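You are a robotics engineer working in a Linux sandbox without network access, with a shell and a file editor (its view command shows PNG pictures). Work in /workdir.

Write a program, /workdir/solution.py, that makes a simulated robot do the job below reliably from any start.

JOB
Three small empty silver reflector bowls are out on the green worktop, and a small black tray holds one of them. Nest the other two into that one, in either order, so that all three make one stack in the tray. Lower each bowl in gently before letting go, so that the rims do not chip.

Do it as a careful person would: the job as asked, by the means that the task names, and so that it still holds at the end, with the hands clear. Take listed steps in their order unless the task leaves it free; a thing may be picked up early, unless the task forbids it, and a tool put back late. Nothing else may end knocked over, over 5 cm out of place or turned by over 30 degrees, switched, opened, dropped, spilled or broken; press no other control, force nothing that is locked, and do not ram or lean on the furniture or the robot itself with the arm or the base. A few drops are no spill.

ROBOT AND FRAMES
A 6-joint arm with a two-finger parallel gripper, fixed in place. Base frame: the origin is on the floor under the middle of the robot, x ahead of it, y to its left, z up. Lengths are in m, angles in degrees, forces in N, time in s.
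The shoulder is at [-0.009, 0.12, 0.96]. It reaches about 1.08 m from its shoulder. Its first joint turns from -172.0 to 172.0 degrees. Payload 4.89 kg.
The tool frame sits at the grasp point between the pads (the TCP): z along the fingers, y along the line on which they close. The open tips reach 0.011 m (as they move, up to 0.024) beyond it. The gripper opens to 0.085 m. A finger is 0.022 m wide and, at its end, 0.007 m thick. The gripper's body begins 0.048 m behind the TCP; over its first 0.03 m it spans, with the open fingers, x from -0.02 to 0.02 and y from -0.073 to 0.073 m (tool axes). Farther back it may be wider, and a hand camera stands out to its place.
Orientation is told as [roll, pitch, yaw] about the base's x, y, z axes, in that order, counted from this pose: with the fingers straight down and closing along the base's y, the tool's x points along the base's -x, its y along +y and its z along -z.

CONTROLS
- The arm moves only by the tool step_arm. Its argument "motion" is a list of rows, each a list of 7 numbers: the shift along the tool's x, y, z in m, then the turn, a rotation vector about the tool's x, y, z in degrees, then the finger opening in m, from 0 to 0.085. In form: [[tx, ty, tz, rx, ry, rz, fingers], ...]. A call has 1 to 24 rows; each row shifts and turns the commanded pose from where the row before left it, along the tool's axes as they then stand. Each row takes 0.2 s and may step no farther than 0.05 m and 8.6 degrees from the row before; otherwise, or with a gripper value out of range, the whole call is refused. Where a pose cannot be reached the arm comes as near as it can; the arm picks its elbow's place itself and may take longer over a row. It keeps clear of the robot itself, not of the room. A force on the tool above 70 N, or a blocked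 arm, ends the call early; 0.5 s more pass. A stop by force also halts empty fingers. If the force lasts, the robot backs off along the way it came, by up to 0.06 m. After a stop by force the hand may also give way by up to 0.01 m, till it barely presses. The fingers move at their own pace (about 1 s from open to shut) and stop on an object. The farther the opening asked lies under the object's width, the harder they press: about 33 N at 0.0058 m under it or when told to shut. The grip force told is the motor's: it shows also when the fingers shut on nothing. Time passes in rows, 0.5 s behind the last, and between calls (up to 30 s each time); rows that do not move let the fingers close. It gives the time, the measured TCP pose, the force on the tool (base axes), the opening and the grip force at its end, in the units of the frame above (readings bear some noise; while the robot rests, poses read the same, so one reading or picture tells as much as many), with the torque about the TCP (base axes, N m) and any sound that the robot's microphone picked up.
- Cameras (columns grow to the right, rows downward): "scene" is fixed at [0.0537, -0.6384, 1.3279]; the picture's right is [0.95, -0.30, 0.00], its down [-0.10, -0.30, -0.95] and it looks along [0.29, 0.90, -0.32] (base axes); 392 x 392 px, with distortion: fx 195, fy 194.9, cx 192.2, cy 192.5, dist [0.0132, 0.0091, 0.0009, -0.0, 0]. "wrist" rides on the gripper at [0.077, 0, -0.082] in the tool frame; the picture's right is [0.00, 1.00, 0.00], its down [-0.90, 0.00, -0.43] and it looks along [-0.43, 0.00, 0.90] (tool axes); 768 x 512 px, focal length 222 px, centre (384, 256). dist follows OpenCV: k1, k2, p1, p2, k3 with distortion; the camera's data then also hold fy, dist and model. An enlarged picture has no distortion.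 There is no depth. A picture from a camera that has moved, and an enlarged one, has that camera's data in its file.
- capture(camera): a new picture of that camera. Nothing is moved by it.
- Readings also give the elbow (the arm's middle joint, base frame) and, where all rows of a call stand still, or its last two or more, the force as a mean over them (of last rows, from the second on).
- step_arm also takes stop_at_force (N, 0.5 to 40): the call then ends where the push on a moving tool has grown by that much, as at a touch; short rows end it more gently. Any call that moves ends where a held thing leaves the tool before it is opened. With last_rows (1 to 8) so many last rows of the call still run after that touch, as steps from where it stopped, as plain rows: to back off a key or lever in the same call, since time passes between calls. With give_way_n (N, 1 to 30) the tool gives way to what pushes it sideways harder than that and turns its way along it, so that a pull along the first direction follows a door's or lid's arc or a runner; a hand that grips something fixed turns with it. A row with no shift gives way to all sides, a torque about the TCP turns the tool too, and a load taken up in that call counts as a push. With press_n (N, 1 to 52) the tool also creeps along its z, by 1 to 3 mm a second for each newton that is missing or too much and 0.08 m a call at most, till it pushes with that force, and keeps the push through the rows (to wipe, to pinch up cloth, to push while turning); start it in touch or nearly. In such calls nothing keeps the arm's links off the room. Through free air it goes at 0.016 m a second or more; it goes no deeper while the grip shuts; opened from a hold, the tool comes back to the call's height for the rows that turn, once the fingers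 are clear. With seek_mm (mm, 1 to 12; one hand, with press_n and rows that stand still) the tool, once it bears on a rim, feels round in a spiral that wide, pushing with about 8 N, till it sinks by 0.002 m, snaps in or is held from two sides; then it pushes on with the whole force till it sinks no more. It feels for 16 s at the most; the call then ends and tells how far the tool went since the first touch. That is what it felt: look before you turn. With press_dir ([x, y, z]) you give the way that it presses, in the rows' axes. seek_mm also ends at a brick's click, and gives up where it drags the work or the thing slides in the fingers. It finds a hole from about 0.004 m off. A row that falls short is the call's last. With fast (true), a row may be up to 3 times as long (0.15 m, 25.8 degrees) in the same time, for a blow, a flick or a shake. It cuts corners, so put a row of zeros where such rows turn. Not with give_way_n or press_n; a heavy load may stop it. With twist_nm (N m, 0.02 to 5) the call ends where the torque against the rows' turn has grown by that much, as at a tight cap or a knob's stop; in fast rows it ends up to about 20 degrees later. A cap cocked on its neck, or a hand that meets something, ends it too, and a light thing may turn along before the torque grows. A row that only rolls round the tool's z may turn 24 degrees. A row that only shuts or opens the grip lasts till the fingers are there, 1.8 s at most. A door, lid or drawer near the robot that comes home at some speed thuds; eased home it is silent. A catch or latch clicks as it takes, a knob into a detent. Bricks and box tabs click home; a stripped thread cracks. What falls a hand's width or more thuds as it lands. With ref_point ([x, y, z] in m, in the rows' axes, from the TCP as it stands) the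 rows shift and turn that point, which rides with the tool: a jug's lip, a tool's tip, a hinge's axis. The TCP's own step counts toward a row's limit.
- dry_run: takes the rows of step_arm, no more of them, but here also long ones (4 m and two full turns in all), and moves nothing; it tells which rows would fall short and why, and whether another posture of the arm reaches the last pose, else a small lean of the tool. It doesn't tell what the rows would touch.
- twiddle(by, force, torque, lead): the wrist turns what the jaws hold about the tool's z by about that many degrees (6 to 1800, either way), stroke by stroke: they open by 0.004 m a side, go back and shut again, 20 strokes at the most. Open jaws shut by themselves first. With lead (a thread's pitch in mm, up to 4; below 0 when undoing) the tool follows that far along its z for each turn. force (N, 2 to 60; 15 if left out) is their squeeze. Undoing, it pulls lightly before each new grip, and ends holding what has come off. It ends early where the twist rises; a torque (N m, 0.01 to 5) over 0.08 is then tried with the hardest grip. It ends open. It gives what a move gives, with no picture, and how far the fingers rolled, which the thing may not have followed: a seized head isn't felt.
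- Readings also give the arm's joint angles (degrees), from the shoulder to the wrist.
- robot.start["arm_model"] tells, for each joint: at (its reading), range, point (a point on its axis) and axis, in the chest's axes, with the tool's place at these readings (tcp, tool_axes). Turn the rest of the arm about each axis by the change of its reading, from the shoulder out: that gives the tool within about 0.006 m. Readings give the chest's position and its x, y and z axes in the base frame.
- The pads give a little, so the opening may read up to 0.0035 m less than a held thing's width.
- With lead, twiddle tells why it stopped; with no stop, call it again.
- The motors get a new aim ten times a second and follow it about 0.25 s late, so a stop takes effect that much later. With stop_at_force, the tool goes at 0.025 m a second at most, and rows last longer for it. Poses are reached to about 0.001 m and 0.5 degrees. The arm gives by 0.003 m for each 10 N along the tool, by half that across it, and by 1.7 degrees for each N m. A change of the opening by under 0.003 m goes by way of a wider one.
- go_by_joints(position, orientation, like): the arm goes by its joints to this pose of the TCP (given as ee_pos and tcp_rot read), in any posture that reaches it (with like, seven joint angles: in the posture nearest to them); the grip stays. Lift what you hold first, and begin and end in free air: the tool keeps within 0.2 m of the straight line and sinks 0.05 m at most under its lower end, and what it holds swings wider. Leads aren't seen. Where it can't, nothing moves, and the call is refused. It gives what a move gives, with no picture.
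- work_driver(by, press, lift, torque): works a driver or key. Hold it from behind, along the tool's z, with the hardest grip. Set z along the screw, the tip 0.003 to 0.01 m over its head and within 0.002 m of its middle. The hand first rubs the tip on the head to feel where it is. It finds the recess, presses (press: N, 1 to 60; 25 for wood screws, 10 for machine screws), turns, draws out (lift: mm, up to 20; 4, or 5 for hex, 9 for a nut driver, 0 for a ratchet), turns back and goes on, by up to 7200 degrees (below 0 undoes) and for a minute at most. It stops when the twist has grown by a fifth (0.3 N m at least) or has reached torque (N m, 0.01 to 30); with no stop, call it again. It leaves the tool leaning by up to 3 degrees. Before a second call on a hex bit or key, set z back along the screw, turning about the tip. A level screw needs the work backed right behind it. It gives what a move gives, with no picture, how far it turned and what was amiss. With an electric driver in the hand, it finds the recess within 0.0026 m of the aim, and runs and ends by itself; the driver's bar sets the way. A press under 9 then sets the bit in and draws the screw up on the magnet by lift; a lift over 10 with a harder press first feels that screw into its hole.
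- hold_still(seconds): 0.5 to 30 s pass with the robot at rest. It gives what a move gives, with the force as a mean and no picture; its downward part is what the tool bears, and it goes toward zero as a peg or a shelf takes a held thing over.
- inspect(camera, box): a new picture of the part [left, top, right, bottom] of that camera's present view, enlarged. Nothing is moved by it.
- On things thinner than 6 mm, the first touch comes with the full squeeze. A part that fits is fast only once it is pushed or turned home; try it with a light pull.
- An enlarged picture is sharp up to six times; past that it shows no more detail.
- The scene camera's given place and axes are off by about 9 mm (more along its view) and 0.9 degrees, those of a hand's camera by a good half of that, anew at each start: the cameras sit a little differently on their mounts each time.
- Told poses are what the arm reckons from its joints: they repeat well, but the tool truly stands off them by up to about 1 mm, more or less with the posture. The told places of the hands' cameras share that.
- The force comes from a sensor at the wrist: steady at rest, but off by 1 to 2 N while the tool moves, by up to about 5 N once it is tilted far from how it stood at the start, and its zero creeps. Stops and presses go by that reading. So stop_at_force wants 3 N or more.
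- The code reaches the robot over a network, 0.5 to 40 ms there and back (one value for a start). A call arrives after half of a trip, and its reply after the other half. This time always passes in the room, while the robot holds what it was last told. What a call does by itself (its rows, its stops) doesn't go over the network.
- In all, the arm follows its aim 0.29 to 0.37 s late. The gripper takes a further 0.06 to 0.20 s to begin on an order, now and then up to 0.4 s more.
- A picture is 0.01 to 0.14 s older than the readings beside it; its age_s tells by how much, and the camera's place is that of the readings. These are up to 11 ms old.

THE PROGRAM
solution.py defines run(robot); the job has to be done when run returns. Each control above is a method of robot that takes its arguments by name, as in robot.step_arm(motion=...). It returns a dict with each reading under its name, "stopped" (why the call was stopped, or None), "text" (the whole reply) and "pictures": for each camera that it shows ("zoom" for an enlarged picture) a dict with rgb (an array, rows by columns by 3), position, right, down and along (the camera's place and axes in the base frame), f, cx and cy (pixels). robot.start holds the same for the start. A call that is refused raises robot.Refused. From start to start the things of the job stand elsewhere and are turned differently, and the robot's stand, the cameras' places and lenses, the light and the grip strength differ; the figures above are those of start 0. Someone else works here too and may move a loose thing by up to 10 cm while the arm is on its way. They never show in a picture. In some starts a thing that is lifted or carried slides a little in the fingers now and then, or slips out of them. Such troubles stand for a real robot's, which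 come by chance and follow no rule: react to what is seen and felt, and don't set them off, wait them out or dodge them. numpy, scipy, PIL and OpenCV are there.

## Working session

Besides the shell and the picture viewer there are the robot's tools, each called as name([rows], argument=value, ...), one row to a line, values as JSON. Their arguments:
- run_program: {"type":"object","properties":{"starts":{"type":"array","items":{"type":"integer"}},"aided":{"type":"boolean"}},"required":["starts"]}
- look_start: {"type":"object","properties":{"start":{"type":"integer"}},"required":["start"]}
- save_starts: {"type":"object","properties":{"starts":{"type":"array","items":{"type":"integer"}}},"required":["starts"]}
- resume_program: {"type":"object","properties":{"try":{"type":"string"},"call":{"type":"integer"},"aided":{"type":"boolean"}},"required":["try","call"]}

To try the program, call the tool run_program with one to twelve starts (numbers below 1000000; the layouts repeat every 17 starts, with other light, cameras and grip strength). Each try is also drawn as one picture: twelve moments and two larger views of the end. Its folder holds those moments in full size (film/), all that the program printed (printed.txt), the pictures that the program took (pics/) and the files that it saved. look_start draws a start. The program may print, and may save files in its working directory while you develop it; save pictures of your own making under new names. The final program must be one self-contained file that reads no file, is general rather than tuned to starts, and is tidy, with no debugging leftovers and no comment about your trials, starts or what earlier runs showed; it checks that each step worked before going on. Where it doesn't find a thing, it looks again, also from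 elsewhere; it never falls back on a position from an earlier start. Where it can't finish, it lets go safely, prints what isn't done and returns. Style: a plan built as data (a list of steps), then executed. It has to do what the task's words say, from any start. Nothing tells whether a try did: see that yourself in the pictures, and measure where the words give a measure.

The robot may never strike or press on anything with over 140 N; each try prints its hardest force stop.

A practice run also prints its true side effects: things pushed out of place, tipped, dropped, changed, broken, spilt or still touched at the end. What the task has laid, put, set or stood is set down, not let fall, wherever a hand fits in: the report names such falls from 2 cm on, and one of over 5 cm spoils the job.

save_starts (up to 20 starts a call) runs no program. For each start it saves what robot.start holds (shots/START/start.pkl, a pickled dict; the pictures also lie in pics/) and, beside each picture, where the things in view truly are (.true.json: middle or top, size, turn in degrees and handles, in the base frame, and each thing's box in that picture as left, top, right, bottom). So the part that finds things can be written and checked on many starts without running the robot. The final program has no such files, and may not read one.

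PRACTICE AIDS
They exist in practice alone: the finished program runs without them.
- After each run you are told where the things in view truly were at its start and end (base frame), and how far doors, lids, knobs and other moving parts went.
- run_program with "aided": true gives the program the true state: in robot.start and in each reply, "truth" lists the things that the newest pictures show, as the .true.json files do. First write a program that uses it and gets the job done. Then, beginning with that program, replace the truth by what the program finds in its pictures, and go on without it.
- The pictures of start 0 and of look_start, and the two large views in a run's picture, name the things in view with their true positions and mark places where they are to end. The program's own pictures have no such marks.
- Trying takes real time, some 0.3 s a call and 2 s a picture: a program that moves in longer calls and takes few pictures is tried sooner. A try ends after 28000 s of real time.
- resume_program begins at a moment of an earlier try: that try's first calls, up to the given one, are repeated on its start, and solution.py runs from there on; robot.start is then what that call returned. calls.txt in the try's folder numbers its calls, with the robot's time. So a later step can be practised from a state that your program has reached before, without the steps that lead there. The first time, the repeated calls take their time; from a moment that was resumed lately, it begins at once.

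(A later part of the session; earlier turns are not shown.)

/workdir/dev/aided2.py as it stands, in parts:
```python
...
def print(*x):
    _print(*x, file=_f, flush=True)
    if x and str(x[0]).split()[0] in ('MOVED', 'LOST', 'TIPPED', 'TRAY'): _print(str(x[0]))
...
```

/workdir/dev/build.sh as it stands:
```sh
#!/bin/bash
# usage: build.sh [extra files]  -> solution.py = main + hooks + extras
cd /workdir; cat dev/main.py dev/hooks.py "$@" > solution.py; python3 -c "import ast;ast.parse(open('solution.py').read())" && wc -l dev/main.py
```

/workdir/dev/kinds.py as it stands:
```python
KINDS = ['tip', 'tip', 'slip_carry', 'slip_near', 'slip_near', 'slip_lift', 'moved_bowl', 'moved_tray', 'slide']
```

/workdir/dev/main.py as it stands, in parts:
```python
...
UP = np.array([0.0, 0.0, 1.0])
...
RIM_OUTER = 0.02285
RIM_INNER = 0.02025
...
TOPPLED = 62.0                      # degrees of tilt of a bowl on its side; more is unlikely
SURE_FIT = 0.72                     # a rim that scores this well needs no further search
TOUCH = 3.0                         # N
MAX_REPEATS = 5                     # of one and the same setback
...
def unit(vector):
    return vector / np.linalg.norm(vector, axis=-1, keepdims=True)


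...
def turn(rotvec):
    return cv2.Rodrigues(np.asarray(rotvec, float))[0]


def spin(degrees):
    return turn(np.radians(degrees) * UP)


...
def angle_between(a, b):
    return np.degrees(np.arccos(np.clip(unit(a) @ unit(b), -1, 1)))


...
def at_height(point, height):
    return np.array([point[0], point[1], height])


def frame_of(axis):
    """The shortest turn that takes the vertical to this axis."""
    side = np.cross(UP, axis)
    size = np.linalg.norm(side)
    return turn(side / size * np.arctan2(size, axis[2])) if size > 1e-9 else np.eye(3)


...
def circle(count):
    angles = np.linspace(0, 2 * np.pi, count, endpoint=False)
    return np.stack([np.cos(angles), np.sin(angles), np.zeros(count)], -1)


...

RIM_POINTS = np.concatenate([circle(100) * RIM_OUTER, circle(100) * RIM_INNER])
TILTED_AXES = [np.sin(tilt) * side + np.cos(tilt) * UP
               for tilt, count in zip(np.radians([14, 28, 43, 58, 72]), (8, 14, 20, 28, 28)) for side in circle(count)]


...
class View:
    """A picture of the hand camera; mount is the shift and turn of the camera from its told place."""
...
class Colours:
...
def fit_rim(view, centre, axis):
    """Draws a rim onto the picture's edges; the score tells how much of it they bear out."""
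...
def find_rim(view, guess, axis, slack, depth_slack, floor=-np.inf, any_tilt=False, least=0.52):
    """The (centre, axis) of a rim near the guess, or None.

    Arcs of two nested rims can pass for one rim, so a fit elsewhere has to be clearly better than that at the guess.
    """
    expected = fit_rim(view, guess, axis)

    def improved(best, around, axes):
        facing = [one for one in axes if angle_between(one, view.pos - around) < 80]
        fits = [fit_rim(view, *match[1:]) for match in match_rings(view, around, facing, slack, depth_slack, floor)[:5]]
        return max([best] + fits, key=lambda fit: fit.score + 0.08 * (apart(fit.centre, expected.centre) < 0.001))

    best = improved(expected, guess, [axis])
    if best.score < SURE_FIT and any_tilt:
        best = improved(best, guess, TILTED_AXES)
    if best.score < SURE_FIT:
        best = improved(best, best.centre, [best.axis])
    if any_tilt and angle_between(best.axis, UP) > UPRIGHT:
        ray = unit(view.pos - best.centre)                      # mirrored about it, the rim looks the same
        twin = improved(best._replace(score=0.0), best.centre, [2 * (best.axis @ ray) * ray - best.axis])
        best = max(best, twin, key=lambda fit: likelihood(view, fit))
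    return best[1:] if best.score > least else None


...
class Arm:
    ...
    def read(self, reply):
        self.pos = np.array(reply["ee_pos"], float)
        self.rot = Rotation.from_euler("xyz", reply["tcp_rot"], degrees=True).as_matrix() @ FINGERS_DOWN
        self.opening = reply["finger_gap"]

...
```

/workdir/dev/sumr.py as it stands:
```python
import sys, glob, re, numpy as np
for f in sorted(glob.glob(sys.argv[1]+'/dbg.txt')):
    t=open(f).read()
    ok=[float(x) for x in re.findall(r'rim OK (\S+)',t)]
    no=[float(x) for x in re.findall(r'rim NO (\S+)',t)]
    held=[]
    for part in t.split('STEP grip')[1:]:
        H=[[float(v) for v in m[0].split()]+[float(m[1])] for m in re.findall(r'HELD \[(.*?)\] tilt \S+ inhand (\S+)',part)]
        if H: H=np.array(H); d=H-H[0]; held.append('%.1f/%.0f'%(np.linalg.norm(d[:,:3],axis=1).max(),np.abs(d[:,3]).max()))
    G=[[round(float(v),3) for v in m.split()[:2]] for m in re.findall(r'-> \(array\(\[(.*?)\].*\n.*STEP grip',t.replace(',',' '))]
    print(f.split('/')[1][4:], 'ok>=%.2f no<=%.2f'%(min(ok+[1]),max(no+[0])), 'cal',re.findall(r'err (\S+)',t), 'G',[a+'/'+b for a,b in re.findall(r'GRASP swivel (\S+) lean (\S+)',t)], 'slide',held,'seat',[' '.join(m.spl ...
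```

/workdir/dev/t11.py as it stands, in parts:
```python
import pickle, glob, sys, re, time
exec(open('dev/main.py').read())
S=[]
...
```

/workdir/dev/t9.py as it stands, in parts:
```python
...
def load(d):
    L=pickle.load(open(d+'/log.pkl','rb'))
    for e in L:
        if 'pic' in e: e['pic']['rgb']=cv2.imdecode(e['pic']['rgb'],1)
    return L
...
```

```bash
cd /workdir; cp dev/main.py dev/main_v5.py; cat dev/t13.py; python3 - <<'E'
p='dev/main.py'; s=open(p).read()
def rep(a,b):
    global s
    assert s.count(a)==1,(a,s.count(a)); s=s.replace(a,b)
rep('''RIM_POINTS = np.concatenate([circle(100) * RIM_OUTER, circle(100) * RIM_INNER])
TILTED_AXES = [np.sin(tilt) * side + np.cos(tilt) * UP
               for tilt, count in zip(np.radians([14, 28, 43, 58, 72]), (8, 14, 20, 28, 28)) for side in circle(count)]
''','''def axes_round(axis, degrees, count):
    """So many directions, evenly spread, that lie at this angle to the axis."""
    return list((np.sin(np.radians(degrees)) * circle(count) + np.cos(np.radians(degrees)) * UP) @ frame_of(axis).T)


RIM_POINTS = np.concatenate([circle(100) * RIM_OUTER, circle(100) * RIM_INNER])
TILTED_AXES = [axis for ring in ((14, 8), (28, 14), (43, 20), (58, 28), (72, 28)) for axis in axes_round(UP, *ring)]
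''')
rep('''        best = improved(best, best.centre, [best.axis])
''','''        best = improved(best, best.centre, [best.axis] + axes_round(best.axis, 5, 6))
''')
open(p,'w').write(s)
E
python3 dev/t17.py
```

```text
# replay logged sightings through the present find_rim and list where the result differs
import sys, re, glob, pickle, cv2, numpy as np
sys.path.insert(0,'dev'); import main as M
from multiprocessing import Pool
def work(d):
    log=pickle.load(open(d+'/log.pkl','rb')); t=open(d+'/dbg.txt').read(); out=[]
    mount=[e['mount'] for e in log if 'mount' in e][-1]; pics={e['n']:e['pic'] for e in log if 'pic' in e}
    if 'mount [' in t: t=t[t.index('mount ['):]
    for m in re.finditer(r"#(\d+) inspect.*\n.*rim (\w+) (\S+) \n.*sight \[(.*?)\] -> (?:None|\(array\(\[(.*?)\]\), 'tilt (\S+) az (\S+?)').*\n(.*)",t):
        if m.group(5) and float(m.group(6))>6: continue
        n=int(m.group(1)); p=dict(pics[n]); p['rgb']=cv2.imdecode(p['rgb'],1); v=M.View(p,mount)
        g=np.array([float(x) for x in m.group(4).split()]); c=m.group(5) and np.array([float(x) for x in m.group(5).split(',')])
        spot=abs(g[2]-0.7864)<0.0012 and 'HELD' not in m.group(8)
        r=M.find_rim(v,g,M.UP,*((0.018,0.03) if spot else (0.012,0.012)),0.758)
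        if (r is None)!=(c is None) or (r and np.linalg.norm(r[0]-c)>0.001): out.append((d[5:],n,m.group(3),'guess',g,'old',c,'new',r and r[0].round(4),r and round(float(M.fit_rim(v,*r)[0]),2)))
        else: out.append(None)
    return out
R=sum(Pool(4).map(work,sorted(sum((glob.glob(a) for a in sys.argv[1:]),[]))),[])
print(len(R))
for r in R:
    if r: print(*r)
019_start500175 0.00015656923537093274
74 [0.424  0.7153 0.7865] [  0.2  26.4 110.7] tilt 0.1 az 13
76 [0.4236 0.7151 0.8498] [  0.2  26.4 110.7] tilt 0.1 az 10
80 [0.7084 0.564  0.8501] [  0.2  26.5 110.7] tilt 0.2 az 162
     fit s0.55 [ -0.3  26.8 110.9] tilt 1.5 az 174
     fit s0.65 [  1.5  29.  112.5] tilt 0.9 az 172
     fit s0.75 [  0.1  26.9 107.6] tilt 3.8 az -58
     fit s0.75 [  0.1  26.9 107.6] tilt 3.8 az -58
     fit s0.65 [  1.5  29.  112.6] tilt 1.0 az 177
     fit s0.76 [  0.1  27.  107.6] tilt 3.7 az -54
     fit s0.63 [  1.5  29.  113.3] tilt 1.7 az -156
83 [0.6864 0.5443 0.8345] [  0.1  27.  107.6] tilt 3.7 az -54
     fit s0.79 [  0.1  27.  107.7] tilt 3.8 az -46
     fit s0.79 [  0.1  27.  107.7] tilt 3.8 az -46
86 [0.6856 0.5415 0.8153] [  0.1  27.  107.7] tilt 3.8 az -46
018_start500167 0.0001750170714112064
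35 [0.4812 0.5046 0.7861] [ -1.5  25.4 117.5] tilt 0.4 az -44
37 [0.4798 0.5028 0.8273] [ -1.6  24.5 114. ] tilt 7.3 az -43
41 [0.5988 0.601  0.8263] [ -1.6  24.5 114.1] tilt 0.2 az -33
     fit s0.79 [ -1.6  23.9 112.4] tilt 4.5 az -53
     fit s0.79 [ -1.6  23.9 112.4] tilt 4.5 az -53
44 [0.5792 0.5782 0.8262] [ -1.6  23.9 112.4] tilt 4.5 az -53
     fit s0.77 [ -1.6  23.9 112.3] tilt 0.2 az 51
     fit s0.77 [ -1.6  23.9 112.3] tilt 0.2 az 51
47 [0.5794 0.5801 0.8044] [ -1.6  23.9 112.3] tilt 0.2 az 51
```

```bash
cd /workdir && nproc && cat > dev/t18.py <<'E'
# simulated slides: perturb the guess of logged held sightings; how often is the logged pose missed? old vs new
import sys, re, glob, pickle, cv2, numpy as np
sys.path.insert(0,'dev'); import main as M, main_v5 as O
from multiprocessing import Pool
cv2.setNumThreads(1)
def work(d):
    log=pickle.load(open(d+'/log.pkl','rb')); t=open(d+'/dbg.txt').read(); out=[]; rng=np.random.default_rng(int(d[-4:]))
    mount=[e['mount'] for e in log if 'mount' in e][-1]; pics={e['n']:e['pic'] for e in log if 'pic' in e}
    for m in re.finditer(r"#(\d+) inspect.*\n.*rim OK (\S+) .*\n.*sight \[(.*?)\] -> \(array\(\[(.*?)\]\), 'tilt (\S+) az (\S+?)'.*\n.*HELD",t):
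        if float(m.group(2))<0.72: continue
        n=int(m.group(1)); p=dict(pics[n]); p['rgb']=cv2.imdecode(p['rgb'],1); v=M.View(p,mount)
        c=np.array([float(x) for x in m.group(4).split(',')]); ti,az=float(m.group(5)),float(m.group(6))
        ax=M.spin(az)@[np.sin(np.radians(ti)),0,np.cos(np.radians(ti))]
        fwd=M.unit(M.at_height(c-v.pos,0))
        g=c+fwd*rng.uniform(-.004,.004)+M.UP*rng.uniform(-.004,.004); a=M.turn(np.r_[rng.uniform(-.12,.12,2),0])@ax
        row=[d[5:],n,float(m.group(2))]
        for L in (O,M):
            r=L.find_rim(v,g,a,0.012,0.012,0.758)
            row+=[99 if r is None else round(1000*np.linalg.norm(r[0]-c),1), r and round(float(M.fit_rim(v,*r).score),2)]
        out.append(row)
    return out
R=sum(Pool(4).map(work,sorted(sum((glob.glob(a) for a in sys.argv[1:]),[]))),[])
print(len(R),'old bad',sum(r[3]>1.2 for r in R),'new bad',sum(r[5]>1.2 for r in R))
for r in R:
    if r[5]>1.2: print(r)
E
time python3 dev/t18.py 'runs/01[5-7]*'
```

```text
2
392 old bad 70 new bad 16
['015_start500126', 70, 0.83, np.float64(2.6), 0.62, np.float64(4.1), 0.74]
['015_start500129', 65, 0.89, np.float64(2.8), 0.56, np.float64(8.0), 0.7]
['015_start500131', 42, 0.93, np.float64(3.9), 0.73, np.float64(3.9), 0.73]
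['015_start500135', 96, 0.81, np.float64(2.9), 0.81, np.float64(2.9), 0.81]
['015_start500137', 40, 0.9, np.float64(3.6), 0.72, np.float64(3.6), 0.72]
['016_start500142', 66, 0.79, 99, None, np.float64(3.1), 0.6]
['016_start500142', 101, 0.76, np.float64(5.2), 0.62, np.float64(5.1), 0.76]
['016_start500142', 103, 0.77, np.float64(5.2), 0.65, np.float64(1.8), 0.68]
['016_start500148', 124, 0.73, 99, None, 99, None]
['017_start500150', 69, 0.86, np.float64(2.5), 0.86, np.float64(2.5), 0.86]
['017_start500151', 41, 0.91, np.float64(3.0), 0.52, np.float64(6.9), 0.68]
['017_start500155', 98, 0.92, np.float64(2.9), 0.71, np.float64(2.9), 0.71]
['017_start500157', 63, 0.86, np.float64(13.2), 0.53, np.float64(4.9), 0.69]
['017_start500160', 74, 0.72, 99, None, 99, None]
['017_start500160', 76, 0.81, np.float64(5.5), 0.62, np.float64(4.6), 0.63]
['017_start500160', 95, 0.72, 99, None, np.float64(2.4), 0.58]
real	1m47.214s
user	3m17.596s
sys	0m8.881s
```

```bash
cd /workdir && python3 - <<'E'
s=open('dev/main.py').read()
a='''    if best.score < SURE_FIT:
        best = improved(best, best.centre, [best.axis] + axes_round(best.axis, 5, 6))
'''
assert a in s
open('dev/varA.py','w').write(s.replace(a,'''    if best.score < 0.8:
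        best = improved(best, best.centre, [best.axis] + axes_round(best.axis, 5, 6))
'''))
open('dev/varB.py','w').write(s.replace(a,'''    for degrees in (8, 4):
        if best.score < 0.8:
            best = improved(best, best.centre, [best.axis] + axes_round(best.axis, degrees, 6))
'''))
t=open('dev/t18.py').read().replace('import main as M, main_v5 as O','import varB as M, varA as O').replace("if r[5]>1.2: print(r)","if max(r[3],r[5])>1.2: print(*r)")
open('dev/t19.py','w').write(t)
E
time python3 dev/t19.py 'runs/01[5-7]*'
```

```text
392 old bad 11 new bad 1
015_start500126 70 0.83 4.1 0.74 0.0 0.83
015_start500129 65 0.89 8.0 0.7 0.1 0.89
016_start500142 66 0.79 3.1 0.6 0.0 0.79
016_start500142 101 0.76 5.1 0.76 0.0 0.76
016_start500142 103 0.77 1.8 0.68 0.0 0.77
016_start500148 124 0.73 99 None 0.0 0.73
017_start500151 41 0.91 6.9 0.68 0.0 0.91
017_start500157 63 0.86 4.9 0.69 0.0 0.86
017_start500160 74 0.72 99 None 0.1 0.72
017_start500160 76 0.81 4.6 0.63 0.0 0.81
017_start500160 95 0.72 2.4 0.58 1.8 0.65
real	3m46.326s
user	7m2.554s
sys	0m10.516s
```

```bash
cd /workdir; python3 - <<'E'
t=open('dev/t13.py').read()
t=t.replace("import main as M","import varB as M, main_v5 as O; cv2.setNumThreads(1)").replace(r"rim (\w+) (\S+) \n",r"rim (\w+) (\S+) .*\n").replace('Pool(4)','Pool(2)')
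t=t.replace("        if m.group(5) and float(m.group(6))>6: continue\n","        if m.group(5) and float(m.group(6))>6: continue\n        if m.group(2)=='NO' and int(m.group(1))%2: continue\n")
t=t.replace("out.append((d[5:],n,m.group(3),'guess',g,'old',c,'new',r and r[0].round(4),r and round(float(M.fit_rim(v,*r)[0]),2)))","out.append((d[5:],n,m.group(3),'old',c,m.group(6),'new',r and r[0].round(4),r and round(M.angle_between(r[1],M.UP),1),r and round(float(M.fit_rim(v,*r)[0]),2)))")
open('dev/t20.py','w').write(t)
E
time python3 dev/t20.py 'runs/01[5-7]*'
```

```text
1057
015_start500130 102 0.29 old None None new [0.4505 0.7197 0.7813] 15.2 0.53
015_start500134 63 0.56 old [0.6466 0.5812 0.8044] 4.4 new [0.6503 0.5814 0.7973] 0.2 0.76
015_start500135 43 0.66 old [0.6483 0.5776 0.8016] 4.9 new [0.6519 0.5805 0.7987] 0.3 0.66
015_start500135 76 0.65 old [0.6489 0.5763 0.8011] 2.4 new [0.6525 0.5797 0.797 ] 0.5 0.71
016_start500146 66 0.11 old None None new [0.6218 0.6552 0.8034] 17.0 0.65
017_start500160 127 0.66 old [0.6924 0.6195 0.8313] 2.1 new [0.696  0.624  0.8277] 6.0 0.83
017_start500160 130 0.65 old [0.6738 0.6016 0.8307] 0.4 new [0.6775 0.6063 0.8272] 4.5 0.83
017_start500160 132 0.67 old [0.674  0.6018 0.8098] 0.4 new [0.6777 0.6065 0.8063] 4.5 0.86
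real	2m40.652s
user	5m3.656s
sys	0m6.667s
```

```bash
cd /workdir && python3 - <<'E'
p='dev/main.py'; s=open(p).read()
def rep(a,b):
    global s
    assert s.count(a)==1,(a,s.count(a)); s=s.replace(a,b)
rep('''SURE_FIT = 0.72                     # a rim that scores this well needs no further search
''','''FAIR_FIT = 0.72                     # a rim that scores less may be a steeply tilted one
SURE_FIT = 0.8                      # a rim that scores this well needs no further search
''')
rep('''    if best.score < SURE_FIT and any_tilt:
''','''    if best.score < FAIR_FIT and any_tilt:
''')
rep('''    if best.score < SURE_FIT:
        best = improved(best, best.centre, [best.axis] + axes_round(best.axis, 5, 6))
''','''    for degrees in (8, 4):
        if best.score < SURE_FIT:
            best = improved(best, best.centre, [best.axis] + axes_round(best.axis, degrees, 6))
''')
open(p,'w').write(s)
E
sed -n '/^def find_rim/,/^def fit_mount/p' dev/main.py; awk 'length>120{print FILENAME": "FNR": "length}' dev/main.py; dev/build.sh dev/inject.py dev/kinds.py
```

```text
def find_rim(view, guess, axis, slack, depth_slack, floor=-np.inf, any_tilt=False, least=0.52):
    """The (centre, axis) of a rim near the guess, or None.

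    Arcs of two nested rims can pass for one rim, so a fit elsewhere has to be clearly better than that at the guess.
    """
    expected = fit_rim(view, guess, axis)

    def improved(best, around, axes):
        facing = [one for one in axes if angle_between(one, view.pos - around) < 80]
        fits = [fit_rim(view, *match[1:]) for match in match_rings(view, around, facing, slack, depth_slack, floor)[:5]]
        return max([best] + fits, key=lambda fit: fit.score + 0.08 * (apart(fit.centre, expected.centre) < 0.001))

    best = improved(expected, guess, [axis])
    if best.score < FAIR_FIT and any_tilt:
        best = improved(best, guess, TILTED_AXES)
    for degrees in (8, 4):
        if best.score < SURE_FIT:
            best = improved(best, best.centre, [best.axis] + axes_round(best.axis, degrees, 6))
    if any_tilt and angle_between(best.axis, UP) > UPRIGHT:
        ray = unit(view.pos - best.centre)                      # mirrored about it, the rim looks the same
        twin = improved(best._replace(score=0.0), best.centre, [2 * (best.axis @ ray) * ray - best.axis])
        best = max(best, twin, key=lambda fit: likelihood(view, fit))
    return best[1:] if best.score > least else None


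def fit_mount(sightings):
889 dev/main.py
```

run_program(starts=[500186,500187,500188,500189,500190,500191,500192,500193,500194,500195])

```text
start 500186: the program ran to its end; ended at 94 s after 85 calls; force stops 0; side effects: none; picture: runs/020_start500186/film.png
truly, at the start (base frame, m): reflector middle [0.482, 0.601, 0.773], turned -100.0 degrees; reflector middle [0.65, 0.58, 0.777], turned -45.0 degrees; reflector middle [0.817, 0.273, 0.773], turned 44.0 degrees
truly, at the end (base frame, m): reflector middle [0.651, 0.58, 0.784], turned -111.0 degrees; reflector middle [0.651, 0.58, 0.777], turned -45.0 degrees; reflector middle [0.651, 0.58, 0.791], turned 68.0 degrees; bit box middle [0.65, 0.58, 0.771], turned -45.0 degrees; green-ringed torch middle [0.813, 0.722, 0.783], turned -47.0 degrees; unscrewed torch middle [0.735, 0.792, 0.783], turned -44.0 degrees; yellow-ringed torch middle [0.873, 0.661, 0.783], turned 138.0 degrees; yellow-ringed torch switch middle [0.887, 0.678, 0.804], slid to -0.0 (shut 0.0, open 0.005); unscrewed torch middle [0.675, 0.852, 0.783], turned -49.0 degrees; lens ring middle [0.871, 0.777, 0.791], turned -47.0 degrees; lens ring middle [0.927, 0.721, 0.791], turned 138.0 degrees; unscrewed torch middle [0.615, 0.912, 0.783], turned -41.0 degrees; wiping cloth middle [0.97, 0.526, 0.761], its own corners [[0.874, 0.523, 0.761], [0.969, 0.439, 0.763], [1.059, 0.525, 0.764], [0.965, 0.61, 0.762]], 100% lying open; lens ring middle [0.781, 0.966, 0.767], turned -45.0 degrees
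truly, parts that move: yellow-ringed torch plug slider slides from 0 (shut) to 16 (open) mm: 0 at the start, 0 to 0 on the way, 0 at the end; yellow-ringed torch switch slides from 0 (shut) to 5 (open) mm: -0 at the start, -0 to -0 on the way, -0 at the end; green-ringed torch plug slider slides from 0 (shut) to 16 (open) mm: 0 at the start, 0 to 0 on the way, 0 at the end; torch plug slider slides from 0 (shut) to 16 (open) mm: 0 at the start, 0 to 0 on the way, 0 at the end; tester power switch turns from -12 (shut) to 12 (open) degrees: -12 at the start, -12 to -12 on the way, -12 at the end
Could not set the fingers round bowl 2: the bowl is no longer there.
All 3 bowls are nested in the tray.

start 500187: the program ran to its end; ended at 105 s after 94 calls; force stops 0; side effects: none; picture: runs/020_start500187/film.png
truly, at the start (base frame, m): reflector middle [0.436, 0.766, 0.773], turned 26.0 degrees; reflector middle [0.721, 0.58, 0.777], turned -45.0 degrees; reflector middle [0.912, 0.406, 0.773], turned 26.0 degrees
truly, at the end (base frame, m): reflector middle [0.721, 0.579, 0.792], turned 4.0 degrees; reflector middle [0.721, 0.579, 0.777], turned -45.0 degrees; reflector middle [0.721, 0.579, 0.784], turned 72.0 degrees; bit box middle [0.721, 0.58, 0.771], turned -45.0 degrees; green-ringed torch middle [0.883, 0.722, 0.783], turned -47.0 degrees; unscrewed torch middle [0.806, 0.792, 0.783], turned -44.0 degrees; yellow-ringed torch middle [0.944, 0.661, 0.783], turned 138.0 degrees; yellow-ringed torch switch middle [0.958, 0.678, 0.804], slid to -0.0 (shut 0.0, open 0.005); unscrewed torch middle [0.746, 0.852, 0.783], turned -49.0 degrees; lens ring middle [0.942, 0.777, 0.791], turned -47.0 degrees; lens ring middle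 [0.997, 0.721, 0.791], turned 138.0 degrees; unscrewed torch middle [0.685, 0.912, 0.783], turned -41.0 degrees; wiping cloth middle [1.041, 0.526, 0.761], its own corners [[0.945, 0.523, 0.761], [1.04, 0.439, 0.763], [1.13, 0.525, 0.764], [1.036, 0.61, 0.762]], 100% lying open; lens ring middle [0.852, 0.966, 0.767], turned -45.0 degrees
truly, parts that move: yellow-ringed torch plug slider slides from 0 (shut) to 16 (open) mm: 0 at the start, 0 to 0 on the way, 0 at the end; yellow-ringed torch switch slides from 0 (shut) to 5 (open) mm: -0 at the start, -0 to -0 on the way, -0 at the end; green-ringed torch plug slider slides from 0 (shut) to 16 (open) mm: 0 at the start, 0 to 0 on the way, 0 at the end; tester power switch turns from -12 (shut) to 12 (open) degrees: -12 at the start, -12 to -12 on the way, -12 at the end
Could not lift bowl 2: the bowl did not come up.
All 3 bowls are nested in the tray.

start 500188: the program ran to its end; ended at 146 s after 119 calls; force stops 0; side effects: none; picture: runs/020_start500188/film.png
truly, at the start (base frame, m): reflector middle [0.527, 0.622, 0.773], turned 102.0 degrees; reflector middle [0.721, 0.58, 0.777], turned -45.0 degrees; reflector middle [0.687, 0.665, 0.773], turned 5.0 degrees
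truly, at the end (base frame, m): reflector middle [0.722, 0.58, 0.791], turned 108.0 degrees; reflector middle [0.722, 0.58, 0.777], turned -44.0 degrees; reflector middle [0.722, 0.58, 0.783], turned -134.0 degrees; bit box middle [0.721, 0.58, 0.771], turned -45.0 degrees; green-ringed torch middle [0.884, 0.721, 0.783], turned -47.0 degrees; unscrewed torch middle [0.806, 0.792, 0.783], turned -44.0 degrees; yellow-ringed torch middle [0.944, 0.661, 0.783], turned 138.0 degrees; yellow-ringed torch switch middle [0.958, 0.677, 0.804], slid to -0.0 (shut 0.0, open 0.005); unscrewed torch middle [0.746, 0.852, 0.783], turned -49.0 degrees; unscrewed torch middle [0.686, 0.912, 0.783], turned -41.0 degrees; wiping cloth middle [1.041, 0.525, 0.761], its own corners [[0.945, 0.522, 0.761], [1.04, 0.439, 0.763], [1.13, 0.525, 0.764], [1.036, 0.609, 0.762]], 100% lying open; lens ring middle [0.852, 0.965, 0.767], turned -45.0 degrees
truly, parts that move: yellow-ringed torch plug slider slides from 0 (shut) to 16 (open) mm: 0 at the start, 0 to 0 on the way, 0 at the end; yellow-ringed torch switch slides from 0 (shut) to 5 (open) mm: -0 at the start, -0 to -0 on the way, -0 at the end; tester power switch turns from -12 (shut) to 12 (open) degrees: -12 at the start, -12 to -12 on the way, -12 at the end; green-ringed torch plug slider slides from 0 (shut) to 16 (open) mm: 0 at the start, 0 to 0 on the way, 0 at the end
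Could not carry bowl 2 to the tray: slipped.
Could not lift bowl 2: the bowl lies badly in the fingers.
All 3 bowls are nested in the tray.

start 500189: the program ran to its end; ended at 171 s after 133 calls; force stops 0; side effects: none; picture: runs/020_start500189/film.png
truly, at the start (base frame, m): reflector middle [0.445, 0.815, 0.773], turned -19.0 degrees; reflector middle [0.651, 0.58, 0.777], turned -45.0 degrees; reflector middle [0.569, 0.536, 0.773], turned -54.0 degrees; bit box middle [0.651, 0.58, 0.771], turned -45.0 degrees
truly, at the end (base frame, m): reflector middle [0.649, 0.58, 0.791], turned 117.0 degrees; reflector middle [0.649, 0.58, 0.777], turned -46.0 degrees; reflector middle [0.649, 0.58, 0.784], turned -55.0 degrees; bit box middle [0.65, 0.58, 0.771], turned -45.0 degrees; green-ringed torch middle [0.813, 0.721, 0.783], turned -47.0 degrees; unscrewed torch middle [0.735, 0.792, 0.783], turned -44.0 degrees; yellow-ringed torch middle [0.873, 0.661, 0.783], turned 138.0 degrees; unscrewed torch middle [0.675, 0.852, 0.783], turned -49.0 degrees; lens ring middle [0.872, 0.776, 0.791], turned -47.0 degrees; lens ring middle [0.927, 0.721, 0.791], turned 138.0 degrees; unscrewed torch middle [0.615, 0.912, 0.783], turned -41.0 degrees; wiping cloth middle [0.97, 0.525, 0.761], its own corners [[0.874, 0.522, 0.761], [0.969, 0.439, 0.763], [1.059, 0.525, 0.764], [0.966, 0.609, 0.762]], 100% lying open; lens ring middle [0.781, 0.965, 0.767], turned -45.0 degrees
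truly, parts that move: yellow-ringed torch plug slider slides from 0 (shut) to 16 (open) mm: 0 at the start, 0 to 0 on the way, 0 at the end; green-ringed torch plug slider slides from 0 (shut) to 16 (open) mm: 0 at the start, 0 to 0 on the way, 0 at the end; torch plug slider slides from 0 (shut) to 16 (open) mm: 0 at the start, 0 to 0 on the way, 0 at the end; tester power switch turns from -12 (shut) to 12 (open) degrees: -12 at the start, -12 to -12 on the way, -12 at the end; yellow-ringed torch switch slides from 0 (shut) to 5 (open) mm: -0 at the start, -0 to -0 on the way, -0 at the end
Could not lower bowl 3 into the stack: slipped.
Could not lift bowl 3: the bowl lies badly in the fingers.
All 3 bowls are nested in the tray.

start 500190: the program ran to its end; ended at 88 s after 85 calls; force stops 0; side effects: none; picture: runs/020_start500190/film.png
truly, at the start (base frame, m): reflector middle [0.567, 0.642, 0.773], turned -81.0 degrees; reflector middle [0.651, 0.58, 0.777], turned -45.0 degrees; reflector middle [0.61, 0.454, 0.773], turned -158.0 degrees
truly, at the end (base frame, m): reflector middle [0.651, 0.579, 0.784], turned -35.0 degrees; reflector middle [0.651, 0.579, 0.777], turned -45.0 degrees; reflector middle [0.651, 0.579, 0.792], turned -148.0 degrees; bit box middle [0.651, 0.58, 0.771], turned -45.0 degrees; green-ringed torch middle [0.813, 0.721, 0.783], turned -47.0 degrees; unscrewed torch middle [0.735, 0.792, 0.783], turned -44.0 degrees; yellow-ringed torch middle [0.873, 0.661, 0.783], turned 138.0 degrees; yellow-ringed torch switch middle [0.888, 0.677, 0.804], slid to -0.0 (shut 0.0, open 0.005); unscrewed torch middle [0.675, 0.852, 0.783], turned -49.0 degrees; lens ring middle [0.872, 0.776, 0.791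], turned -47.0 degrees; lens ring middle [0.927, 0.721, 0.791], turned 138.0 degrees; unscrewed torch middle [0.615, 0.912, 0.783], turned -41.0 degrees; wiping cloth middle [0.97, 0.525, 0.761], its own corners [[0.874, 0.522, 0.761], [0.969, 0.439, 0.763], [1.059, 0.525, 0.764], [0.966, 0.609, 0.762]], 100% lying open; lens ring middle [0.781, 0.965, 0.767], turned -45.0 degrees
truly, parts that move: yellow-ringed torch plug slider slides from 0 (shut) to 16 (open) mm: 0 at the start, 0 to 0 on the way, 0 at the end; yellow-ringed torch switch slides from 0 (shut) to 5 (open) mm: -0 at the start, -0 to -0 on the way, -0 at the end; green-ringed torch plug slider slides from 0 (shut) to 16 (open) mm: 0 at the start, 0 to 0 on the way, 0 at the end
Could not set the fingers round bowl 3: the bowl is no longer there.
All 3 bowls are nested in the tray.

start 500191: the program ran to its end; ended at 140 s after 103 calls; force stops 0; side effects: none; picture: runs/020_start500191/film.png
truly, at the start (base frame, m): reflector middle [0.472, 0.8, 0.773], turned -2.0 degrees; reflector middle [0.686, 0.544, 0.777], turned -45.0 degrees; reflector middle [0.748, 0.356, 0.773], turned 65.0 degrees
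truly, at the end (base frame, m): reflector middle [0.686, 0.544, 0.791], turned -27.0 degrees; reflector middle [0.686, 0.544, 0.777], turned -45.0 degrees; reflector middle [0.686, 0.544, 0.784], turned 68.0 degrees; bit box middle [0.686, 0.544, 0.771], turned -45.0 degrees; green-ringed torch middle [0.848, 0.686, 0.783], turned -47.0 degrees; unscrewed torch middle [0.771, 0.757, 0.783], turned -44.0 degrees; yellow-ringed torch middle [0.909, 0.626, 0.783], turned 138.0 degrees; yellow-ringed torch switch middle [0.923, 0.642, 0.804], slid to -0.0 (shut 0.0, open 0.005); unscrewed torch middle [0.711, 0.817, 0.783], turned -49.0 degrees; lens ring middle [0.907, 0.741, 0.791], turned -47.0 degrees; lens ring middle [0.962, 0.685, 0.791], turned 138.0 degrees; unscrewed torch middle [0.65, 0.877, 0.783], turned -41.0 degrees; wiping cloth middle [1.006, 0.49, 0.761], its own corners [[0.909, 0.487, 0.761], [1.005, 0.404, 0.763], [1.095, 0.49, 0.764], [1.001, 0.574, 0.762]], 100% lying open
truly, parts that move: yellow-ringed torch plug slider slides from 0 (shut) to 16 (open) mm: 0 at the start, 0 to 0 on the way, 0 at the end; yellow-ringed torch switch slides from 0 (shut) to 5 (open) mm: -0 at the start, -0 to -0 on the way, -0 at the end; torch plug slider slides from 0 (shut) to 16 (open) mm: 0 at the start, 0 to 0 on the way, 0 at the end; green-ringed torch plug slider slides from 0 (shut) to 16 (open) mm: 0 at the start, 0 to 0 on the way, 0 at the end; tester power switch turns from -12 (shut) to 12 (open) degrees: -12 at the start, -12 to -12 on the way, -12 at the end
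Could not carry bowl 2 to the tray: slipped.
All 3 bowls are nested in the tray.

start 500192: the program ran to its end; ended at 131 s after 95 calls; force stops 0; side effects: none; picture: runs/020_start500192/film.png
truly, at the start (base frame, m): reflector middle [0.424, 0.715, 0.773], turned 70.0 degrees; reflector middle [0.686, 0.544, 0.777], turned -45.0 degrees; reflector middle [0.766, 0.384, 0.773], turned 3.0 degrees
truly, at the end (base frame, m): reflector middle [0.686, 0.545, 0.791], turned 49.0 degrees; reflector middle [0.686, 0.545, 0.777], turned -45.0 degrees; reflector middle [0.686, 0.545, 0.784], turned 15.0 degrees; bit box middle [0.686, 0.544, 0.771], turned -45.0 degrees; yellow-ringed torch plug slider middle [0.866, 0.579, 0.789], slid to 0.0 (shut 0.0, open 0.016); green-ringed torch middle [0.848, 0.686, 0.783], turned -47.0 degrees; unscrewed torch middle [0.771, 0.757, 0.783], turned -44.0 degrees; yellow-ringed torch middle [0.909, 0.626, 0.783], turned 138.0 degrees; unscrewed torch middle [0.711, 0.817, 0.783], turned -49.0 degrees; unscrewed torch middle [0.65, 0.877, 0.783], turned -41.0 degrees; wiping cloth middle [1.006, 0.49, 0.761], its own corners [[0.909, 0.487, 0.761], [1.005, 0.404, 0.763], [1.095, 0.49, 0.764], [1.001, 0.574, 0.762]], 100% lying open; lens ring middle [0.817, 0.93, 0.767], turned -45.0 degrees
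truly, parts that move: yellow-ringed torch plug slider slides from 0 (shut) to 16 (open) mm: 0 at the start, 0 to 0 on the way, 0 at the end; yellow-ringed torch switch slides from 0 (shut) to 5 (open) mm: -0 at the start, -0 to -0 on the way, -0 at the end; green-ringed torch plug slider slides from 0 (shut) to 16 (open) mm: 0 at the start, 0 to 0 on the way, 0 at the end; tester power switch turns from -12 (shut) to 12 (open) degrees: -12 at the start, -12 to -12 on the way, -12 at the end
Could not carry bowl 2 to the tray: slipped.
All 3 bowls are nested in the tray.

start 500193: the program ran to its end; ended at 141 s after 107 calls; force stops 0; side effects: none; picture: runs/020_start500193/film.png
truly, at the start (base frame, m): reflector middle [0.497, 0.823, 0.773], turned 159.0 degrees; reflector middle [0.686, 0.545, 0.777], turned -45.0 degrees; reflector middle [0.722, 0.362, 0.773], turned -57.0 degrees
truly, at the end (base frame, m): reflector middle [0.685, 0.543, 0.791], turned 122.0 degrees; reflector middle [0.685, 0.543, 0.777], turned -44.0 degrees; reflector middle [0.685, 0.543, 0.784], turned 32.0 degrees; bit box middle [0.686, 0.545, 0.771], turned -45.0 degrees; yellow-ringed torch plug slider middle [0.866, 0.579, 0.789], slid to 0.0 (shut 0.0, open 0.016); green-ringed torch middle [0.848, 0.686, 0.783], turned -47.0 degrees; unscrewed torch middle [0.77, 0.757, 0.783], turned -44.0 degrees; yellow-ringed torch middle [0.908, 0.626, 0.783], turned 138.0 degrees; yellow-ringed torch switch middle [0.923, 0.642, 0.804], slid to -0.0 (shut 0.0, open 0.005); unscrewed torch middle [0.71, 0.817, 0.783], turned -49.0 degrees; lens ring middle [0.907, 0.741, 0.791], turned -47.0 degrees; lens ring middle [0.962, 0.686, 0.791],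 turned 138.0 degrees; unscrewed torch middle [0.65, 0.877, 0.783], turned -41.0 degrees; wiping cloth middle [1.006, 0.49, 0.761], its own corners [[0.909, 0.487, 0.761], [1.004, 0.404, 0.763], [1.095, 0.49, 0.764], [1.001, 0.574, 0.762]], 100% lying open; lens ring middle [0.816, 0.93, 0.767], turned -45.0 degrees
truly, parts that move: yellow-ringed torch plug slider slides from 0 (shut) to 16 (open) mm: 0 at the start, 0 to 0 on the way, 0 at the end; yellow-ringed torch switch slides from 0 (shut) to 5 (open) mm: -0 at the start, -0 to -0 on the way, -0 at the end; tester power switch turns from -12 (shut) to 12 (open) degrees: -12 at the start, -12 to -12 on the way, -12 at the end; green-ringed torch plug slider slides from 0 (shut) to 16 (open) mm: 0 at the start, 0 to 0 on the way, 0 at the end
Could not carry bowl 2 to the tray: slipped.
All 3 bowls are nested in the tray.

start 500194: the program ran to its end; ended at 100 s after 89 calls; force stops 0; side effects: none; picture: runs/020_start500194/film.png
truly, at the start (base frame, m): reflector middle [0.686, 0.615, 0.777], turned -45.0 degrees; reflector middle [0.895, 0.499, 0.773], turned -104.0 degrees
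truly, at the end (base frame, m): reflector middle [0.686, 0.615, 0.784], turned -64.0 degrees; reflector middle [0.686, 0.615, 0.777], turned -46.0 degrees; reflector middle [0.686, 0.615, 0.792], turned -135.0 degrees; bit box middle [0.686, 0.615, 0.771], turned -45.0 degrees; green-ringed torch middle [0.848, 0.757, 0.783], turned -47.0 degrees; unscrewed torch middle [0.771, 0.827, 0.783], turned -44.0 degrees; yellow-ringed torch middle [0.909, 0.696, 0.783], turned 138.0 degrees; yellow-ringed torch switch middle [0.923, 0.713, 0.804], slid to -0.0 (shut 0.0, open 0.005); unscrewed torch middle [0.711, 0.887, 0.783], turned -49.0 degrees; lens ring middle [0.907, 0.812, 0.791], turned -47.0 degrees; lens ring middle [0.962, 0.756, 0.791], turned 138.0 degrees; unscrewed torch middle [0.65, 0.947, 0.783], turned -41.0 degrees; wiping cloth middle [1.006, 0.561, 0.761], its own corners [[0.909, 0.558, 0.761], [1.005, 0.474, 0.763], [1.095, 0.56, 0.764], [1.001, 0.645, 0.762]], 100% lying open
truly, parts that move: yellow-ringed torch switch slides from 0 (shut) to 5 (open) mm: -0 at the start, -0 to -0 on the way, -0 at the end; yellow-ringed torch plug slider slides from 0 (shut) to 16 (open) mm: 0 at the start, 0 to 0 on the way, 0 at the end; green-ringed torch plug slider slides from 0 (shut) to 16 (open) mm: 0 at the start, 0 to 0 on the way, 0 at the end; tester power switch turns from -12 (shut) to 12 (open) degrees: -12 at the start, -12 to -12 on the way, -12 at the end
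Could not carry bowl 3 to the tray: the arm was stopped on its way.
All 3 bowls are nested in the tray.

start 500195: the program ran to its end; ended at 119 s after 108 calls; force stops 0; side effects: none; picture: runs/020_start500195/film.png
truly, at the start (base frame, m): reflector middle [0.5, 0.825, 0.773], turned -15.0 degrees; reflector middle [0.686, 0.615, 0.777], turned -45.0 degrees; reflector middle [0.778, 0.402, 0.773], turned -75.0 degrees
truly, at the end (base frame, m): reflector middle [0.686, 0.616, 0.791], turned -68.0 degrees; reflector middle [0.686, 0.616, 0.777], turned -47.0 degrees; reflector middle [0.686, 0.616, 0.784], turned -101.0 degrees; bit box middle [0.685, 0.616, 0.771], turned -45.0 degrees; green-ringed torch middle [0.848, 0.757, 0.783], turned -47.0 degrees; unscrewed torch middle [0.771, 0.827, 0.783], turned -44.0 degrees; yellow-ringed torch middle [0.909, 0.696, 0.783], turned 138.0 degrees; yellow-ringed torch switch middle [0.923, 0.713, 0.804], slid to -0.0 (shut 0.0, open 0.005); unscrewed torch middle [0.711, 0.887, 0.783], turned -49.0 degrees; lens ring middle [0.907, 0.812, 0.791], turned -47.0 degrees; lens ring middle [0.962, 0.756, 0.791], turned 138.0 degrees; unscrewed torch middle [0.65, 0.947, 0.783], turned -41.0 degrees; wiping cloth middle [1.006, 0.561, 0.761], its own corners [[0.909, 0.558, 0.761], [1.005, 0.474, 0.763], [1.095, 0.56, 0.764], [1.001, 0.645, 0.762]], 100% lying open
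truly, parts that move: yellow-ringed torch plug slider slides from 0 (shut) to 16 (open) mm: 0 at the start, 0 to 0 on the way, 0 at the end; yellow-ringed torch switch slides from 0 (shut) to 5 (open) mm: -0 at the start, -0 to -0 on the way, -0 at the end; green-ringed torch plug slider slides from 0 (shut) to 16 (open) mm: 0 at the start, 0 to 0 on the way, 0 at the end; tester power switch turns from -12 (shut) to 12 (open) degrees: -12 at the start, -12 to -12 on the way, -12 at the end; torch plug slider slides from 0 (shut) to 16 (open) mm: 0 at the start, 0 to 0 on the way, 0 at the end
Could not carry bowl 2 to the tray: the place is out of reach.
All 3 bowls are nested in the tray.
```

```bash
cd /workdir; python3 dev/sumr.py 'runs/020*' | cut -c1-420; cp dev/main.py solution.py && python3 -B -c "import solution" && cmp dev/main.py solution.py && grep -n "dbg\|open(\|INJECT\|pickle\|truth" solution.py
```

```text
start500186 ok>=0.74 no<=0.45 cal ['0.116'] G ['30/0', '0/0', '0/0'] slide ['0.6/0', '2.6/0'] seat ['0.4 0.4 -0.1', '0.1 -0.1 -0.1'] L ['1 0.1 0.1', '2 7.8 0.2', '3 14.2 0.2'] ['moved_bowl 2 0.027 az 82', 'the bowl is no longer there'] 
start500187 ok>=0.70 no<=0.29 cal ['0.268'] G ['0/14', '-30/14', '0/7'] slide ['0.0/0', '0.5/0', '0.6/0'] seat ['0.5 0.2 0.3', '-0.2 -1.1 -0.3'] L ['1 -0.5 0.1', '2 7.2 0.1', '3 14.8 0.1'] ['slip_lift 2', 'the bowl did not come up'] 
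start500188 ok>=0.58 no<=0.32 cal ['0.154'] G ['30/7', '125/18', '0/14', '0/7'] slide ['0.4/0', '0.4/0', '0.6/0', '2.3/2'] seat ['0.4 0.2 -0.9', '-0.2 -0.1 -0.1'] L ['1 0.2 0.1', '1 -0.0 0.2', '2 6.7 0.2', '3 13.7 0.1'] ['tip 2 az-bearing -105', 'slipped', 'the bowl lies badly in the fingers'] 
start500189 ok>=0.69 no<=0.35 cal ['0.253'] G ['0/0', '0/7', '-167/10', '-15/7'] slide ['0.8/0', '0.5/0', '0.2/0', '0.5/0'] seat ['0. 0. -0.6', '-0.7 0.9 -0.5'] L ['2 7.3 0.3', '2 7.2 0.4', '2 7.0 0.5', '3 13.9 0.2'] ['slip_near 3 0.030 az 17', 'slipped', 'the bowl lies badly in the fingers'] 
start500190 ok>=0.82 no<=0.36 cal ['0.341'] G ['-45/0', '15/7', '-15/0'] slide ['0.6/1', '0.6/0'] seat ['-0. -0.4 -0.3', '0.2 -0.2 -0.3'] L ['2 7.3 0.4', '2 7.3 0.4', '3 14.7 0.3'] ['moved_bowl 3 0.079 az 76', 'the bowl is no longer there'] 
start500191 ok>=0.59 no<=0.31 cal ['0.223'] G ['15/0', '-89/32', '0/0'] slide ['0.4/0', '0.5/0', '0.6/0'] seat ['-0.4 -0.6 0.6', '0.3 -0.1 -1.1'] L ['1 -0.2 0.1', '2 7.3 0.1', '3 14.1 0.7'] ['tip 2 az-bearing -99', 'slipped'] 
start500192 ok>=0.59 no<=0.33 cal ['0.259'] G ['0/0', '89/39', '0/0'] slide ['0.9/0', '1.2/0', '0.4/0'] seat ['-0.2 0.4 -0.2', '0.9 -0. -0.3'] L ['1 -0.1 0.3', '2 7.1 0.2', '3 14.2 0.2'] ['tip 2 az-bearing 91', 'slipped'] 
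start500193 ok>=0.65 no<=0.33 cal ['0.182'] G ['0/0', '18/26', '15/7'] slide ['0.4/0', '1.0/0', '0.9/0'] seat ['0.1 -0.2 0.', '-1. -1.4 -1.3'] L ['1 0.2 0.2', '2 7.4 0.2', '3 13.8 0.1'] ['tip 2 az-bearing 69', 'slipped'] 
start500194 ok>=0.78 no<=0.00 cal ['0.231'] G ['-30/0', '0/21', '30/14'] slide ['0.5/0', '0.3/0', '0.4/0'] seat ['-0.2 -0.2 0.', '0.2 -0.2 -0.'] L ['2 7.3 0.1', '2 7.8 0.2', '3 15.0 0.1'] ['slip_carry 3 0.35', 'the arm was stopped on its way'] 
start500195 ok>=0.76 no<=0.34 cal ['0.164'] G ['0/0', '30/0', '45/14'] slide ['0.2/0', '0.6/0', '1.1/0'] seat ['-0.2 0.5 -0.4', '1. 0.3 -0.6'] L ['1 -0.1 0.1', '2 7.1 0.1', '3 14.0 0.3'] ['slide 2 x -3.9 z -0.4 t 9', 'the place is out of reach'] 
```

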